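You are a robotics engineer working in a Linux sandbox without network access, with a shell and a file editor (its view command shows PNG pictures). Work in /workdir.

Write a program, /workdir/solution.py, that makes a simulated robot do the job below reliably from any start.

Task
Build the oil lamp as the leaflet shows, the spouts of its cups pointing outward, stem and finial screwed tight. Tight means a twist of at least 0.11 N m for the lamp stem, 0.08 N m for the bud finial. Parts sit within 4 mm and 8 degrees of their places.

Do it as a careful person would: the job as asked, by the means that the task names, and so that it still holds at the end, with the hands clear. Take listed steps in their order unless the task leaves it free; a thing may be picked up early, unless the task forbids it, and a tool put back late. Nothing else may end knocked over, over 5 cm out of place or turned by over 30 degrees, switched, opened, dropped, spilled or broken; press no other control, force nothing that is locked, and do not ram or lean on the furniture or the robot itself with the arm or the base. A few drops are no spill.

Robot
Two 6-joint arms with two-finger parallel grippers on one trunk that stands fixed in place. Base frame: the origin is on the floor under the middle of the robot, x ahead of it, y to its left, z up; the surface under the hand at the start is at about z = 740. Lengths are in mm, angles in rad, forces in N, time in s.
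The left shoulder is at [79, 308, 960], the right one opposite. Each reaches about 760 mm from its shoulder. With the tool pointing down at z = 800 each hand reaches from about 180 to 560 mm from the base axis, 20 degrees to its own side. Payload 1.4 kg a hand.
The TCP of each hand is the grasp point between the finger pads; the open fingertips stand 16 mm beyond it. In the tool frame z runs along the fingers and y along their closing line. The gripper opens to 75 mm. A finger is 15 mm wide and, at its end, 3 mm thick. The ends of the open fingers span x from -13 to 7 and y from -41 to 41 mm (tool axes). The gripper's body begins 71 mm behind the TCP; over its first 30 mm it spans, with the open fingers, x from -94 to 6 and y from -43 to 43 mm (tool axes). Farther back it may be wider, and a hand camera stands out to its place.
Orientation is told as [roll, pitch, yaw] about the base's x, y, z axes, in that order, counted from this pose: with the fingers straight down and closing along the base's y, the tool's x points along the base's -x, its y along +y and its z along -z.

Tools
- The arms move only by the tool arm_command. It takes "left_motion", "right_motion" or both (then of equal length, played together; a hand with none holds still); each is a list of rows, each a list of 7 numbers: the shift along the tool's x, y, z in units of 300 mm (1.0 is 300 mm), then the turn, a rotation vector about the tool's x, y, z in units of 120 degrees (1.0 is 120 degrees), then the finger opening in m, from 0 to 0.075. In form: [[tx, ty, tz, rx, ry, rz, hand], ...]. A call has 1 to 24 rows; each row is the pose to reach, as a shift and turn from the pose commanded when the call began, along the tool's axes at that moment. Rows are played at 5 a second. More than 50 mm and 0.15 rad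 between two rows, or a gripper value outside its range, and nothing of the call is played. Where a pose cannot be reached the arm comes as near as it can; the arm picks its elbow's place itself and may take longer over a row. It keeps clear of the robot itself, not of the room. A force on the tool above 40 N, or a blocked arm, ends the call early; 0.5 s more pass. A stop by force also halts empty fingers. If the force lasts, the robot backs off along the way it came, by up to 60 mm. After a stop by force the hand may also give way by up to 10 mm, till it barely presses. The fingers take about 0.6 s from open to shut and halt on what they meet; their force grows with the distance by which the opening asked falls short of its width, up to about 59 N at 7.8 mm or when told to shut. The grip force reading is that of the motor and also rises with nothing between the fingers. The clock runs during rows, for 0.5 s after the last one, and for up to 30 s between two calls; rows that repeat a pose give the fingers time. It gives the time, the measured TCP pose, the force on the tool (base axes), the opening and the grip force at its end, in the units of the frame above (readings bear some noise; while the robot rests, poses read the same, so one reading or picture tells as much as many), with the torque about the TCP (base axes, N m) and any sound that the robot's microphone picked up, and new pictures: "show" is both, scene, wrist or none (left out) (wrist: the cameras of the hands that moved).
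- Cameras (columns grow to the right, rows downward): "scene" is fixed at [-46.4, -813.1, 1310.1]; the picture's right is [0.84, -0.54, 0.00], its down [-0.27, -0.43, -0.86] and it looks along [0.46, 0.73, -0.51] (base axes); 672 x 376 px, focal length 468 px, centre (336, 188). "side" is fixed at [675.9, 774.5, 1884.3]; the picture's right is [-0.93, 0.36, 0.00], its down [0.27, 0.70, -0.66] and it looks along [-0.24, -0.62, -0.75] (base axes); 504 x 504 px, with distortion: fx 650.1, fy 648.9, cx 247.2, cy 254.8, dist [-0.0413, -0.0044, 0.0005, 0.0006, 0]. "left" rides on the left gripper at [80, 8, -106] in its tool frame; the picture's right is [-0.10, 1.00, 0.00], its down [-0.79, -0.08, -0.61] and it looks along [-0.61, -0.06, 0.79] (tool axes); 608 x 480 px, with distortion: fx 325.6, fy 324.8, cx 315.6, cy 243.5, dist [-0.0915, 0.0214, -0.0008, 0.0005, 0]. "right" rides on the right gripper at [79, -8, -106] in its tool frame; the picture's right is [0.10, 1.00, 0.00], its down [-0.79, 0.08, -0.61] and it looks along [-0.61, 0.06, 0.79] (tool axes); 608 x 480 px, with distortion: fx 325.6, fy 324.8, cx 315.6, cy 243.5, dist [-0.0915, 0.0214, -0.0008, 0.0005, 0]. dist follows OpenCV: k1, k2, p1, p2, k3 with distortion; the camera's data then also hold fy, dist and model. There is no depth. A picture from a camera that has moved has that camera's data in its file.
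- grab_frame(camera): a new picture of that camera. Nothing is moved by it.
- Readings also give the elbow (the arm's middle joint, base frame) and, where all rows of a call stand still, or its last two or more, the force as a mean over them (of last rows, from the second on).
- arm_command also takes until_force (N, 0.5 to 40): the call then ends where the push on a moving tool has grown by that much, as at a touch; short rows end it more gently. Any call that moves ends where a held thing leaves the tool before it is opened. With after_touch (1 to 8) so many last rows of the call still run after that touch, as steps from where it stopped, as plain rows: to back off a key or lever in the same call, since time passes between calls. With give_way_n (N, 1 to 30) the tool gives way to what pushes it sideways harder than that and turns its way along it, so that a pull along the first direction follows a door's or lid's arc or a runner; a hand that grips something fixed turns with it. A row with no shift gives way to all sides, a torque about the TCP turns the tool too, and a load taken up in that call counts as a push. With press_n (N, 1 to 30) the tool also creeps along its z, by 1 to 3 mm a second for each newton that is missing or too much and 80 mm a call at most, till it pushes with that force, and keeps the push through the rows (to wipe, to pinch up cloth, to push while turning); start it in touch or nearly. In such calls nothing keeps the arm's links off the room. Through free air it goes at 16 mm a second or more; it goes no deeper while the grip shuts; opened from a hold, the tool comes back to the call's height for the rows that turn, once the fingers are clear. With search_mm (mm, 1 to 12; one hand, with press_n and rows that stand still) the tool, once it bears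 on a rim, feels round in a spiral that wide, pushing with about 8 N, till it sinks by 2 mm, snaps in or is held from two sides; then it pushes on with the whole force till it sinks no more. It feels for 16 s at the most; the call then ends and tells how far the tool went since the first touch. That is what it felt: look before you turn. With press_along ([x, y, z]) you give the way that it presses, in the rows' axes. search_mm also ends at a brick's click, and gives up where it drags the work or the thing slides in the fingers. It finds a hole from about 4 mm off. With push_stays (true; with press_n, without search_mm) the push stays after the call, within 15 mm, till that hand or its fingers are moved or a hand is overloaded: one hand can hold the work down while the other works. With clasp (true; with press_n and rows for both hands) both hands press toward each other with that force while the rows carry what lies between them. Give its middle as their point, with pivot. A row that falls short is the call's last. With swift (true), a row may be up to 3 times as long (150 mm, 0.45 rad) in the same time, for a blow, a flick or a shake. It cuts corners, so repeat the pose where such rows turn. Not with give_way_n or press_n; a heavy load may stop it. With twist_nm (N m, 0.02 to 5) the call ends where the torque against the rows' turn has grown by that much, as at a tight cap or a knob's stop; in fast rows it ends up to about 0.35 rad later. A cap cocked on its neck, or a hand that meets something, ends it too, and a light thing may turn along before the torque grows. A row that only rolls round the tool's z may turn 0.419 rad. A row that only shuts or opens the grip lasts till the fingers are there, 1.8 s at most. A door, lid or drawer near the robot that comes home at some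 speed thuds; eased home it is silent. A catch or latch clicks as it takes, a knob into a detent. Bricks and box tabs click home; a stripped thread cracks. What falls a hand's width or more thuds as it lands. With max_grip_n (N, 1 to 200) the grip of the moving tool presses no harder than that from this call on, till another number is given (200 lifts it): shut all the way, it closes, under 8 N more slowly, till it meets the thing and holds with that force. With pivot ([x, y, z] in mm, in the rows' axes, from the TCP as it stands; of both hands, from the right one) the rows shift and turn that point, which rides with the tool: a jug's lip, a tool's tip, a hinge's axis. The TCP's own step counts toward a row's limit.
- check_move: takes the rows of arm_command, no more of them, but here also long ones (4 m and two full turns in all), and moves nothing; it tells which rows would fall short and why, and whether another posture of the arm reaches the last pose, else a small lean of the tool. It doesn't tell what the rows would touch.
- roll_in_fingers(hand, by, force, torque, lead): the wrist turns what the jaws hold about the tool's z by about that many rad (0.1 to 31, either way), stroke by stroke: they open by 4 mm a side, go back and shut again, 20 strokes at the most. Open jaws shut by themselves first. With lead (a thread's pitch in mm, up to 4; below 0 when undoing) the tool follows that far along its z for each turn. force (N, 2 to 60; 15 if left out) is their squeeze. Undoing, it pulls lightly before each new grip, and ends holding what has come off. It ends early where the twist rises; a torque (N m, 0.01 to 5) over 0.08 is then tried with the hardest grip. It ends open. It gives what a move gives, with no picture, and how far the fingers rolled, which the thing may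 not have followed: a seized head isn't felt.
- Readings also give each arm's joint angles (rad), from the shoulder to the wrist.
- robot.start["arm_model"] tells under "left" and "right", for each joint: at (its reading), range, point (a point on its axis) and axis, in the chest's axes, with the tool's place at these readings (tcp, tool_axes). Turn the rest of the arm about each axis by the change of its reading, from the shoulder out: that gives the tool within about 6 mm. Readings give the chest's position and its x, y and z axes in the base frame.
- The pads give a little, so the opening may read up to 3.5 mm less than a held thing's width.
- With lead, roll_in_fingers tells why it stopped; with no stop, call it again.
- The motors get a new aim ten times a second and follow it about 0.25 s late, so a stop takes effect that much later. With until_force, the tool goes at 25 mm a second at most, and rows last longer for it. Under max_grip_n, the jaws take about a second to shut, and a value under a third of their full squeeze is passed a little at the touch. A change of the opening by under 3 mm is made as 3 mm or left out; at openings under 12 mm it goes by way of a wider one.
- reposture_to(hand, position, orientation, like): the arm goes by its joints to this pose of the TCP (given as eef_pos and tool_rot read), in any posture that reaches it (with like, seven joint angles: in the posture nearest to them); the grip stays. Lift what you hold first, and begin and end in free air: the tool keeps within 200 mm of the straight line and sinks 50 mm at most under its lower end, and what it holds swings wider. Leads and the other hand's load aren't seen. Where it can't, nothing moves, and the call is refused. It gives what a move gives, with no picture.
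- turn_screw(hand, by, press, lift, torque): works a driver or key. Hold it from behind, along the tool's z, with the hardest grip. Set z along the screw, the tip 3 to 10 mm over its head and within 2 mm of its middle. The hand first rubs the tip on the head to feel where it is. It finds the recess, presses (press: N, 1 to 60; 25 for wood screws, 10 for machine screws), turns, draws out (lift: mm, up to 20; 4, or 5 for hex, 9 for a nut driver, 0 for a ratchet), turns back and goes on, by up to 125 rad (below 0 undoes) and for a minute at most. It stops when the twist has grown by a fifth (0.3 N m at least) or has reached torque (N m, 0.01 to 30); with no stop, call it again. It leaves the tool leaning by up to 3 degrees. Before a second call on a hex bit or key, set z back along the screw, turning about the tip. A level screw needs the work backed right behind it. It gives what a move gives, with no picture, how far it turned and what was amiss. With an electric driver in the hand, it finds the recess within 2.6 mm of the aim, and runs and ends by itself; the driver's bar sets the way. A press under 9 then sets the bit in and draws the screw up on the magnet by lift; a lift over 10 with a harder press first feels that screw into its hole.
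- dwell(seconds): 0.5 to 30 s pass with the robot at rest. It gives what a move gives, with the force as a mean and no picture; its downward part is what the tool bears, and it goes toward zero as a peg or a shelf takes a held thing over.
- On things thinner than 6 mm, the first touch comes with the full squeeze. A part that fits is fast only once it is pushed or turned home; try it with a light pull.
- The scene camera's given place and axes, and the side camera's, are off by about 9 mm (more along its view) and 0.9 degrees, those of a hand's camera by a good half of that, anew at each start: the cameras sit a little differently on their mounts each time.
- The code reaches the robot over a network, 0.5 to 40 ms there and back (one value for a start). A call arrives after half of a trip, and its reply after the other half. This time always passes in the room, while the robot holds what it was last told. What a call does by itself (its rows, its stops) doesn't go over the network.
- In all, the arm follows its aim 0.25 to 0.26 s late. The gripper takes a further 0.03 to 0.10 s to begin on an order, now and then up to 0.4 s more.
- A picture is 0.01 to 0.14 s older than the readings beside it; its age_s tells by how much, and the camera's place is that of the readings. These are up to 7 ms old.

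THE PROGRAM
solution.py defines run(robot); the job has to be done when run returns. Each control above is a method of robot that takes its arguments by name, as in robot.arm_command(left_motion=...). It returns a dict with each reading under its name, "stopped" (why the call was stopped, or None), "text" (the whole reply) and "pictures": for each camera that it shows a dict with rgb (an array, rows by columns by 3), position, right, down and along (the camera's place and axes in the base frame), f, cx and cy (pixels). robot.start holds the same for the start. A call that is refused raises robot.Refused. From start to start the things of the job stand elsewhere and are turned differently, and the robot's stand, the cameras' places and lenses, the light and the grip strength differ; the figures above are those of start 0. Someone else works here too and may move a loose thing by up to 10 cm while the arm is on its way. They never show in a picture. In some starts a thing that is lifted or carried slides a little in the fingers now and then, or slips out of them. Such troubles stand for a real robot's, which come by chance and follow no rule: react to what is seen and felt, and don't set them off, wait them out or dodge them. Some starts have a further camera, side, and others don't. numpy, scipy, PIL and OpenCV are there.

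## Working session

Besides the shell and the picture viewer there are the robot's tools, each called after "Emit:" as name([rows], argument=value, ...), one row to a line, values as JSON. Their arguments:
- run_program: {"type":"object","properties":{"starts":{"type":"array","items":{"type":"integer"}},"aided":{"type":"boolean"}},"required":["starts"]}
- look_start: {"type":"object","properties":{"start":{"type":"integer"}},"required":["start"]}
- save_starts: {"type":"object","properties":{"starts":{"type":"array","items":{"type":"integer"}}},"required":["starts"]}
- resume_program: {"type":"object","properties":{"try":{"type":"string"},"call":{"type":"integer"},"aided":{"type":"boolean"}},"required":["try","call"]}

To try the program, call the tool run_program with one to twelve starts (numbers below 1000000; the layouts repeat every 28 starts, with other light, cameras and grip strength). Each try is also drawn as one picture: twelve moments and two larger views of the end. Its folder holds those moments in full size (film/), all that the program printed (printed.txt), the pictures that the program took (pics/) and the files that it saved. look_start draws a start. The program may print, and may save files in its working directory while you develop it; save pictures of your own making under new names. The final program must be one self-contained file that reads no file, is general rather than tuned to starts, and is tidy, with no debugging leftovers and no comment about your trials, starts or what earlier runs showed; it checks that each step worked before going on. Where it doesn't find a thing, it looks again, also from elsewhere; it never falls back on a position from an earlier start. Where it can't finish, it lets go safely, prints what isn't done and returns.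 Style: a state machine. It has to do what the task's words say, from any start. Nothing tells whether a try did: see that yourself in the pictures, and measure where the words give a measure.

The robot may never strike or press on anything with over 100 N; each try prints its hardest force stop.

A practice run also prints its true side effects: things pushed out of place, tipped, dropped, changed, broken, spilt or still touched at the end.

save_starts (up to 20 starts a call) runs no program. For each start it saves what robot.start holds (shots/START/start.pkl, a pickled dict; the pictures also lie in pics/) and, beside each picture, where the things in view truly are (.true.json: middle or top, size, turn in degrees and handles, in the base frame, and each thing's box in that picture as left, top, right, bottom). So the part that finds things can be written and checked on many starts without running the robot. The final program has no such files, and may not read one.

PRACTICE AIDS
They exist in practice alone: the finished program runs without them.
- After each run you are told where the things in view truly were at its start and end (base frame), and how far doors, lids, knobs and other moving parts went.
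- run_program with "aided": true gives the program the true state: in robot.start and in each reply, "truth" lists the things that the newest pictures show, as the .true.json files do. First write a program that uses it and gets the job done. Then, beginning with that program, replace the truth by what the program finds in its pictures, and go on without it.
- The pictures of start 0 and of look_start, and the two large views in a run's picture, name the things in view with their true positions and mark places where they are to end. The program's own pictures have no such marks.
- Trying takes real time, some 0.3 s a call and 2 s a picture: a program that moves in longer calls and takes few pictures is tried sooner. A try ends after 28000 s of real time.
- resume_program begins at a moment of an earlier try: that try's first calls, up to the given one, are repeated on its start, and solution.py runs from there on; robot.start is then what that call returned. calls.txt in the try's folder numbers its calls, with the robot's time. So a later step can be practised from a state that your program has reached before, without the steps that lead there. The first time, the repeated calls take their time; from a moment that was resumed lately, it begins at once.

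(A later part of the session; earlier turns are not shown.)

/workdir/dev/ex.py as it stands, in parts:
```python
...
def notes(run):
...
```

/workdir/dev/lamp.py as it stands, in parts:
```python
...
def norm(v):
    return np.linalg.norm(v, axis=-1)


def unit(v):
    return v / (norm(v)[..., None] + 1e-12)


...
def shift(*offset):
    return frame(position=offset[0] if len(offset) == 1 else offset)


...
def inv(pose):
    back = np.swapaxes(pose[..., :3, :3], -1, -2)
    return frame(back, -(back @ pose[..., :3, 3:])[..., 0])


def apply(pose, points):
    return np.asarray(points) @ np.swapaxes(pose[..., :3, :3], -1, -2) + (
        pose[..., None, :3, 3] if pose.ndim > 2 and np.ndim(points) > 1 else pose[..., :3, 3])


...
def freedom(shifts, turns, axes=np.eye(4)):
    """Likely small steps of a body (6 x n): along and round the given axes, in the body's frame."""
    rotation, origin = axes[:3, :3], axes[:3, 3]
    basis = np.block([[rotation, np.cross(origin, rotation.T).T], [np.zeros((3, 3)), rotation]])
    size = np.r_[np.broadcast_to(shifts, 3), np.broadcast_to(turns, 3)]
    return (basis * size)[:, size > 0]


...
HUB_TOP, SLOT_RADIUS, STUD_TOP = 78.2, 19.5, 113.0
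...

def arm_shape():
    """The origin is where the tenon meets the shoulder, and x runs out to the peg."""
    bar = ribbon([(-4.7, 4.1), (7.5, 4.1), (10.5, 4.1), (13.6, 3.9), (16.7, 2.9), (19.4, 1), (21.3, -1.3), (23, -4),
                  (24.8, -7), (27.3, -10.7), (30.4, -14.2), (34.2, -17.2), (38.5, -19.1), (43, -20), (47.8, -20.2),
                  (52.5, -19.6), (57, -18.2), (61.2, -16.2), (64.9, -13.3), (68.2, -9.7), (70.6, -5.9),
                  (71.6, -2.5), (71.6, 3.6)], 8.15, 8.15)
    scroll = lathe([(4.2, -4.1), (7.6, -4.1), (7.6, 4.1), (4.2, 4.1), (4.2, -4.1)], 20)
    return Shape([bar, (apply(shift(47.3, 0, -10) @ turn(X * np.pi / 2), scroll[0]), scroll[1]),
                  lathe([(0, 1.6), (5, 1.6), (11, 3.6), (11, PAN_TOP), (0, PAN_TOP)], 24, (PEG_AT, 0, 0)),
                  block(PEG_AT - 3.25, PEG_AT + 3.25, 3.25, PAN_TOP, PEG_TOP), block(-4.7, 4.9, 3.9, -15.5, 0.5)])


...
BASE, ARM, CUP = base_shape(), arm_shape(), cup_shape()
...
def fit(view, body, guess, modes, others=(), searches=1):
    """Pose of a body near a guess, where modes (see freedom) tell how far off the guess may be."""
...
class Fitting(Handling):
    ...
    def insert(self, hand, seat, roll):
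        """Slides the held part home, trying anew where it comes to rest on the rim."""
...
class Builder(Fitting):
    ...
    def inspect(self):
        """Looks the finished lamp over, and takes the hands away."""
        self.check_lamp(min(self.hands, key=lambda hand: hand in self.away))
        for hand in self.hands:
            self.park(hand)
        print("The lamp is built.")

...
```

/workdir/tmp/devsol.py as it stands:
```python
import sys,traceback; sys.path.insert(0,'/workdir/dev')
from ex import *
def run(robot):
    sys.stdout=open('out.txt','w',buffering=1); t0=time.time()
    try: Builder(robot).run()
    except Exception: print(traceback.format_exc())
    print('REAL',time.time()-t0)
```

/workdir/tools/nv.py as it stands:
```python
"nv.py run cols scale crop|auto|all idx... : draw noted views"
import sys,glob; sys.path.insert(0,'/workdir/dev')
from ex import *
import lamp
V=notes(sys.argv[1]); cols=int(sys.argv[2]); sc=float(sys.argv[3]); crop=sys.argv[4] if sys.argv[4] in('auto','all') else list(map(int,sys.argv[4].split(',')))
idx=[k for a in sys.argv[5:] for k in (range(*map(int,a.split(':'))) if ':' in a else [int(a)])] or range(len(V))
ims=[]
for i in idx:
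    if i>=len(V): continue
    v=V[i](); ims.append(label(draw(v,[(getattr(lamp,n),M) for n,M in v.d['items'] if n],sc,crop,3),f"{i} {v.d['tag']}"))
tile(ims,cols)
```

```bash
cd /workdir; cp tmp/devsol.py solution.py; grep -n "" runs/033_start27/out.txt | sed 's/  */ /g' | cut -c1-170 | sed -n '/109s stroke/,/129s plan/p' | head -60;  grep "lamp#\|lamp?" runs/033_start27/out.txt | sed 's/  */ /g' | cut -c1-110 | awk '$1+0>148 && $1+0<192'
```

```text
809:109s stroke stem left 3.00 1.21 1.00
810:109s lamp#446 0.50 1088 [-0.38 -1.11 -1.35][-0.32 -0.6 -0.39]
811:110s at grasp [-0.89 -0.9 -1.4 ][0.08 0. 0.12] [0.7, 1.1, 1.3]
812:110s grip 22.20
813:113s lamp#447 0.46 1416 [ 0.73 -0.87 1.4 ][0.2 0.79 0.59]
814:113s fitted#448 stem 0 0.49 224 [0.07 0.28 3.29][ 0.16 -0.2 -0.2 ]
815:113s screwed 3.29 [ 0.73 -0.87 1.4 ][0.2 0.79 0.59] [-0.07, 0.1, 0.07] [1.7, -3.0, 1.7] {}
816:113s grip 22.20
817:115s lamp#449 0.46 1420 [-0.53 0.44 0.09][ 0.07 0.13 -0.07]
818:115s fitted#450 stem 0 0.46 226 [0.18 0.11 3.07][ 0.01 -0.4 -0.13]
819:115s screwed 3.07 [-0.53 0.44 0.09][ 0.07 0.13 -0.07] [-0.03, 0.21, 0.06] [3.1, -1.3, 1.9] {}
820:115s grip 22.20
821:118s lamp#451 0.46 1430 [ 0.11 0.01 -0.43][0.02 0.09 0.05]
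822:118s fitted#452 stem 0 0.45 225 [0.31 0.07 2.67][-0.01 -0.57 -0.02]
823:118s screwed 2.67 [ 0.11 0.01 -0.43][0.02 0.09 0.05] [0.1, 0.29, 0.06] [3.7, -3.1, 1.8] {}
824:118s grip 22.20
825:120s lamp#453 0.45 1430 [-0.76 -0.09 -0.24][-0.03 0.1 -0.05]
826:120s fitted#454 stem 0 0.45 225 [0.15 0.09 2.24][ 0.03 -0.4 0.19]
827:120s screwed 2.24 [-0.76 -0.09 -0.24][-0.03 0.1 -0.05] [0.06, 0.27, 0.07] [3.7, -3.3, 2.9] {}
828:120s grip 22.20
829:123s lamp#455 0.45 1425 [ 0.53 -0.11 0.43][-0.04 -0.06 -0.01]
830:123s fitted#456 stem 0 0.45 222 [0.14 0.1 1.31][ 0.04 -0.43 -0.29]
831:123s screwed 1.31 [ 0.53 -0.11 0.43][-0.04 -0.06 -0.01] [-0.17, -0.13, 0.04] [3.1, -1.4, 0.3] {}
832:123s grip 22.20
833:126s lamp#457 0.47 1436 [ 0.22 -0.17 -0.15][0.04 0.05 0.06]
834:126s fitted#458 stem 0 0.47 223 [0.09 0.14 0.81][ 0.03 -0.48 0.22]
835:126s screwed 0.81 [ 0.22 -0.17 -0.15][0.04 0.05 0.06] [-0.13, -0.14, 0.05] [2.2, -2.4, 1.4] {}
836:126s grip 22.20
837:129s lamp#459 0.49 1327 [-0.8 3.07 0.11][ 0.11 -0.02 -15.44]
838:129s fitted#460 stem 0 0.48 225 [-0.08 0.15 0.3 ][ 0.04 -0.39 0.03]
839:129s screwed 0.30 [-0.8 3.07 0.11][ 0.11 -0.02 -15.44] [0.25, 0.23, 0.56] [2.7, -3.4, 2.2] {}
840:129s STATE choose
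841:129s STATE plan
842:129s plan cup [497.83 86.49 762.36] left True 0.00 0.01 0.00 0.00
151s lamp#599 0.44 1207 [1.78 3.06 0.68][ 0.75 -0.49 -0.02]
152s lamp#609 0.46 1253 [-0.48 -1.41 1.35][-0.23 -0.03 0.05]
154s lamp#615 0.40 1075 [ 1.89 3.3 -0.66][0.06 0.04 0.08]
154s lamp#617 0.32 1345 [-0.16 -0.57 0.35][ 0.02 0.01 -0.11]
155s lamp#618 0.44 1376 [-1.37 -5.43 0.34][ 0.03 -0.1 -0.7 ]
157s lamp#619 0.44 1423 [-0.17 1.85 0.33][-0.16 -0. 0.36]
157s lamp#629 0.40 1141 [0.69 3.64 0.14][0.13 0.19 0.4 ]
158s lamp#633 0.39 1179 [ 0.23 -0.36 -0.18][ 0.04 0.01 -0.07]
159s lamp#634 0.45 1351 [-0.07 -4.85 -0.78][ 0.08 -0.19 -0.7 ]
161s lamp#635 0.45 1423 [-0.28 1.8 0.49][-0.21 0.03 0.46]
166s lamp#649 0.49 1612 [-1.14 0.72 -0.92][-0.31 0.51 0.49]
167s lamp#650 0.49 1521 [-0.07 0.14 -0.04][0.08 0.01 0.23]
170s lamp#665 0.52 897 [ 0.1 -0.74 -0.88][-0.16 -0.02 -0.36]
170s lamp#673 0.47 1185 [ 1.39 -0.04 0.13][ 0.07 -0.05 -0.13]
173s lamp#680 0.43 929 [-0.88 -2.44 -0.43][ 0.33 -0.06 -0.63]
176s lamp#703 0.46 1125 [-0.49 -0.94 0.21][-0.05 0.05 0.07]
176s lamp#709 0.47 370 [-2.16 -0.43 -1.62][-0.52 0.21 0.75]
177s lamp#720 0.39 738 [ 1.54 -0.75 -0.19][-0.17 -0.07 -0.01]
179s lamp#721 0.51 1472 [1.94 0.82 0.36][ 0.02 -0.11 0.12]
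182s lamp#722 0.52 1400 [-0.28 -0.21 0.05][0.05 0.04 0.29]
182s lamp#736 0.44 552 [-0.22 -1.03 -0.59][ 0.07 -0.13 -0. ]
184s lamp#749 0.44 500 [-0.57 -0.26 -0.53][0.12 0.15 0.12]
185s lamp#760 0.40 720 [ 0.66 -0.63 -0.45][-0.15 -0.15 -0.25]
187s lamp#761 0.52 1492 [0.94 0.57 0.31][-0.14 -0.04 -0.28]
188s lamp#762 0.52 1398 [-0.38 -0.66 0.37][-0.04 0.08 0.2 ]
```

```bash
cd /workdir; python tools/nv.py 033_start27 2 1.6 90,0,560,345 617 633 720 760
```

```text
(no output)
```

View /workdir/tmp/a.png

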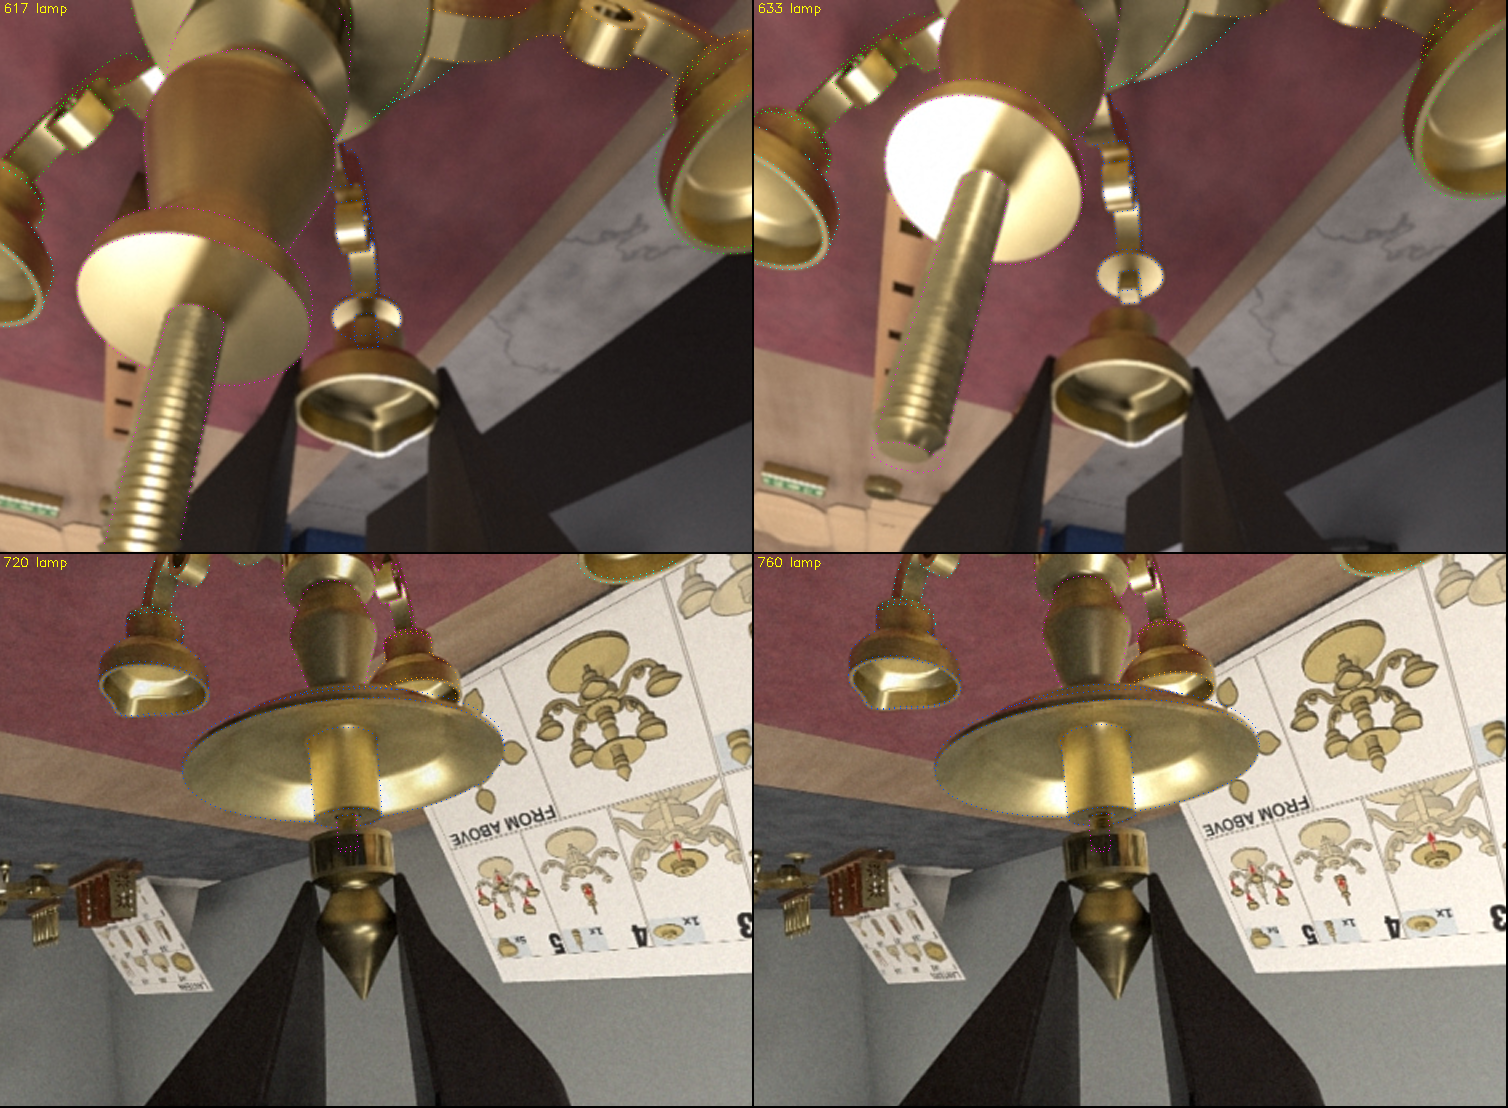

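```bash
cd /workdir; grep -n "" runs/033_start27/out.txt | sed 's/  */ /g' | cut -c1-150 | sed -n '/80s plan arm/,/87s seat/p' | grep -v "lamp#\|fitted#\|STATE"; python tools/nv.py 033_start27 4 1.5 180,60,440,345 165 331 332 339 340 359 360 361
```

```text
578:80s plan arm [ 340.3 -275.68 767.97] right True 0.00 3.26 0.75 0.18
580:80s examine#329 arm 0.58 [ 0.39 -2.04 1.58][-0.88 -1.46 0.29]
581:80s refind#330 arm 0.61 212 [-0.41 -0.28 -0.26][-0.17 -0.23 -0.07]
582:80s at grasp [ 0.37 -1.01 -2.35][-0.16 -0.45 0.16] [-0.8, 0.6, 1.5]
583:80s grip 5.90
584:pick: the fingers missed the arm
596:82s plan arm [ 338.46 -276.97 770.45] right True 0.00 3.54 1.03 0.18
598:82s examine#339 arm 0.59 [ 0.61 -1.64 0.59][-0.1 -0.29 -1.5 ]
599:82s refind#340 arm 0.61 201 [ 0.56 -0.34 -0.71][-0.07 -0.1 -0.44]
600:82s at grasp [ 0.59 -0.12 -2.46][-0.02 -0.29 0.4 ] [-1.5, 0.7, 1.0]
601:82s grip 5.90
602:pick: the fingers missed the arm
614:84s plan arm [ 336.79 -280.06 770.94] right True 0.00 3.61 1.11 0.18
616:84s examine#349 arm 0.60 [-2.8 1.01 0.63][ 0.07 -0.33 -1.27]
617:84s refind#350 arm 0.62 209 [ 0.55 -0.56 -0.53][-0.5 -0.11 -0.49]
618:84s at grasp [ 0.41 -0.52 -1.33][ 0.12 -0.27 0.2 ] [-0.5, 0.4, 1.8]
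619:84s grip 5.90
620:pick: the fingers missed the arm
632:86s plan arm [ 334.67 -278.88 770.88] right True 0.00 3.59 1.19 0.18
634:87s examine#359 arm 0.51 [ 0.81 0.65 -4.51][ 1.26 2.76 -2.32]
635:87s refind#360 arm 0.50 225 [-0.8 -0.02 -1.85][-0.17 0.48 0.15]
636:87s at grasp [ 1.08 0.35 -0.49][-0.05 -0.21 0.08] [-0.1, 1.6, 1.4]
637:87s grip 7.40
638:87s held#361 0.48 0.46 87 [-0.59 0.63 -0.59][ 0.47 0.57 -0.2 ]
640:87s seat arm right 2 1.15 0.00 0.95
```

View /workdir/tmp/a.png

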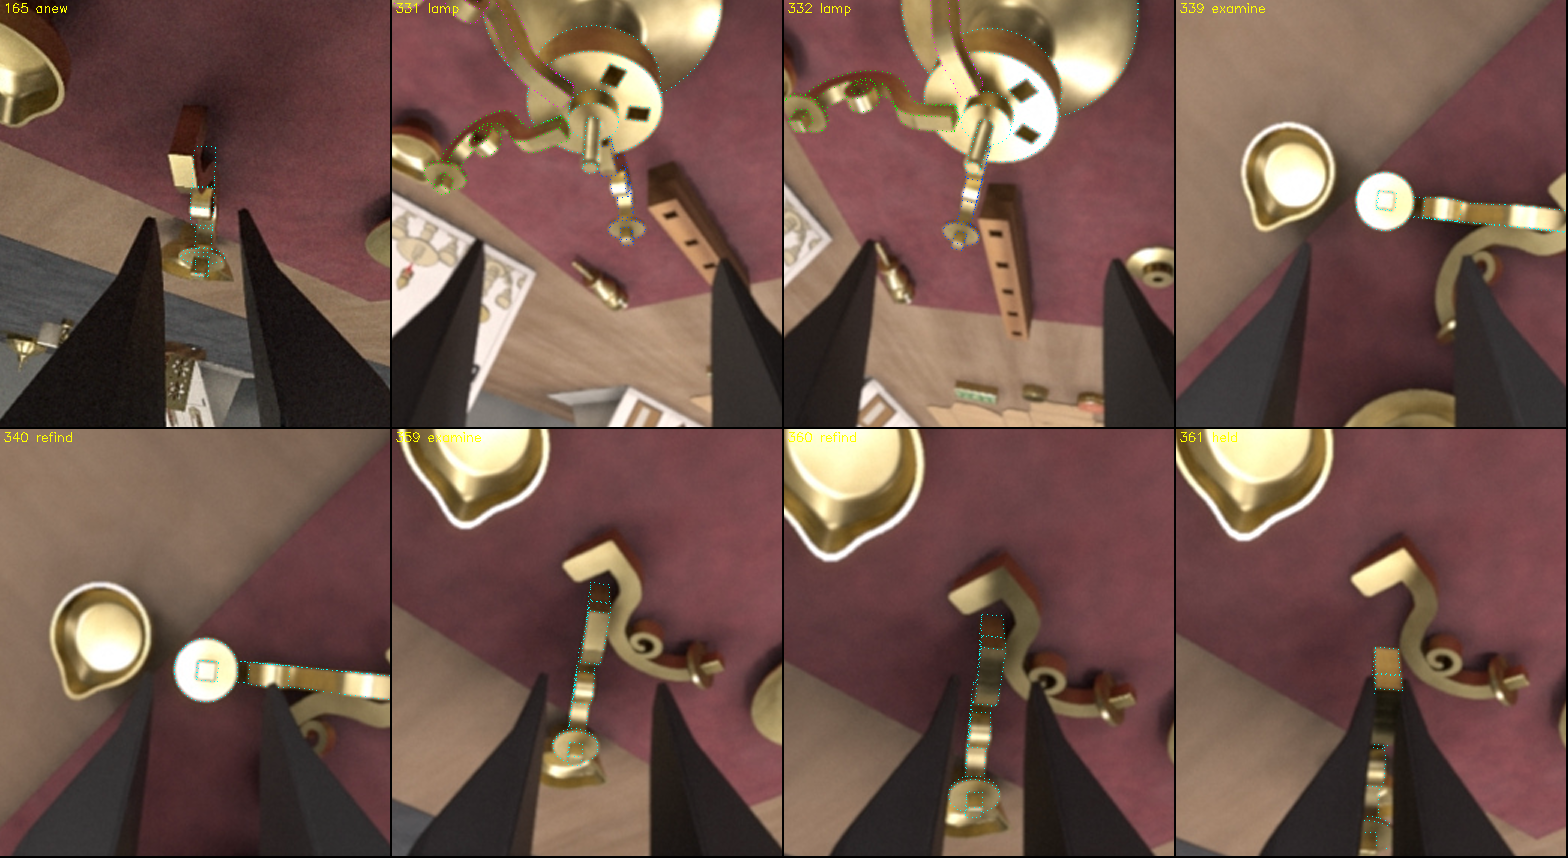

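```bash
cd /workdir; cat > tmp/bias.py <<'E'
import sys; sys.path.insert(0,'/workdir/dev')
from ex import *
import lamp
for run in ('033_start27','033_start5'):
    V=notes(run); out={}
    for i in range(len(V)):
        v=V[i]()
        if v.d['tag']=='lamp' and len(v.d['items'])>1 and i<800:
            items=[(getattr(lamp,n),M) for n,M in v.d['items']]
            b=fit(v,BASE,items[0][1],freedom([2,2,1],[.004,.004,.02]),items[1:],0)
            if b.score<.5 or b.count<150: continue
            D=b.pose@inv(items[0][1])
            for k,(n,M) in enumerate(v.d['items']):
                if k==0: continue
                S=getattr(lamp,n); M=D@M; f=fit(v,S,M,freedom(5,.03,shift(S.centre)),items[:k]+items[k+1:],0)
                if f.count>90 and f.score>.45:
                    c0,c1=apply(M,S.centre),apply(f.pose,S.centre); r=c0-v.pose[:3,3]
                    out.setdefault(n,[]).append(((c1-c0)@unit(r)/norm(r)*100,norm(r)))
    for n,a in out.items(): a=np.array(a); print(run,n,len(a),'bias % mean',a[:,0].mean().round(2),'sd',a[:,0].std().round(2),'range',a[:,1].mean().round())
E
python tmp/bias.py; sed -n '/^def notes/,/^def /p' dev/ex.py | head -20
```

```text
033_start27 ARM 127 bias % mean 0.41 sd 0.49 range 223.0
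033_start27 COLLAR 11 bias % mean 1.22 sd 0.54 range 191.0
033_start27 STEM 7 bias % mean 0.62 sd 0.44 range 128.0
033_start27 CUP 15 bias % mean 0.37 sd 0.88 range 236.0
033_start5 ARM 39 bias % mean 0.38 sd 0.33 range 268.0
def notes(run):
    import glob
    f=open((glob.glob(f'/workdir/runs/{run}*')+glob.glob(f'/workdir/mock/{run}'))[0]+'/notes.pkl','rb'); out=[]
    def mk(d):
        v=View({**d['pic'],'rgb':cv2.imdecode(d['pic']['jpg'],1)},d['pose']); v.tool=d['tool']; v.joints=d['joints']; v.opening=d['opening']; v.last_row=345; v.blockers=[(finger_shape(v.opening),v.tool)]; v.d=d; return v
    while True:
        try: d=pickle.load(f)
        except EOFError: return out
        out.append(lambda d=d: mk(d))
def bench27(robot,cls):
```

```bash
cd /workdir; cat > tmp/bias2.py <<'E'
import sys; sys.path.insert(0,'/workdir/dev')
from ex import *
import lamp
src=inspect.getsource(arm_shape)
def mk(w,L,tw):
    g=dict(lamp.__dict__); exec(src.replace('8.15, 8.15',f'8.15, {w}').replace('-15.5',str(-L)).replace('4.9, 3.9',f'4.9, {tw}'),g); return g['arm_shape']()
print(inspect.getsource(ribbon))
D=[('033_start27',[(92,16),(122,16),(138,16),(197,16),(223,16),(280,16),(263,0),(294,0),(312,0),(373,16),(386,0)]),('033_start5',[(57,0),(73,16),(93,16),(106,0)])]
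VV=[(notes(r),l) for r,l in D]
for w,L,tw in ((8.15,15.5,3.9),(8.0,15.5,3.9),(8.0,16,3.9),(8.0,15.5,3.8),(8.0,15,3.9)):
    S=mk(w,L,tw); o=[]; sc=[]
    for V,l in VV:
        for i,z in l:
            v=V[i](); items=[(getattr(lamp,n),M) for n,M in v.d['items']]; M=items[0][1]; B=items[1][1]
            for _ in range(4): f=fit(v,S,M,freedom([3,.5,3],[.02,.04,.02]),items[1:],0); M=f.pose
            o.append(apply(inv(B)@M,[0,0,-16])[2]+16-HUB_TOP-z); sc.append(f.score)
    print(w,L,tw,np.array(o).round(1),np.mean(o).round(2),np.mean(sc).round(3))
E
python tmp/bias2.py
```

```text
def ribbon(path, thickness, width):
    """Bar of rectangular section along a path in the xz plane."""
    path = np.insert(np.asarray(path, float), 1, 0, axis=1)
    across = np.cross(unit(np.gradient(path, axis=0)), Y) * np.reshape(thickness, (-1, 1)) / 2
    side = Y * width / 2
    return loft(np.stack([path - across - side, path - across + side,
                          path + across + side, path + across - side], 1), cap=True)

8.15 15.5 3.9 [-2.4 -1.1 -1.8 -2.9 -2.9 -2.2  0.8 -0.8  0.  -1.3 -1.7 -0.1 -2.7 -2.5 -1.9] -1.56 0.577
8.0 15.5 3.9 [-2.5 -1.7 -1.  -2.4 -2.9 -1.8  0.8 -0.5  0.   3.2 -1.8 -0.4 -2.9 -2.6 -1.7] -1.2 0.575
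8.0 16 3.9 [-2.5 -1.4 -1.  -2.4 -2.9 -1.9  0.8 -0.5  0.   2.  -1.8 -0.4 -3.2 -2.2 -1.7] -1.26 0.572
8.0 15.5 3.8 [-2.3 -1.5 -0.8 -2.3 -2.6 -1.8  0.9 -0.4  0.1  3.1 -1.7 -0.3 -2.8 -2.5 -1.7] -1.1 0.572
8.0 15 3.9 [-2.4 -1.6 -1.  -2.3 -3.  -1.9  0.8 -0.4  0.  -1.  -1.6 -0.3 -2.9 -2.6 -1.7] -1.46 0.572
```

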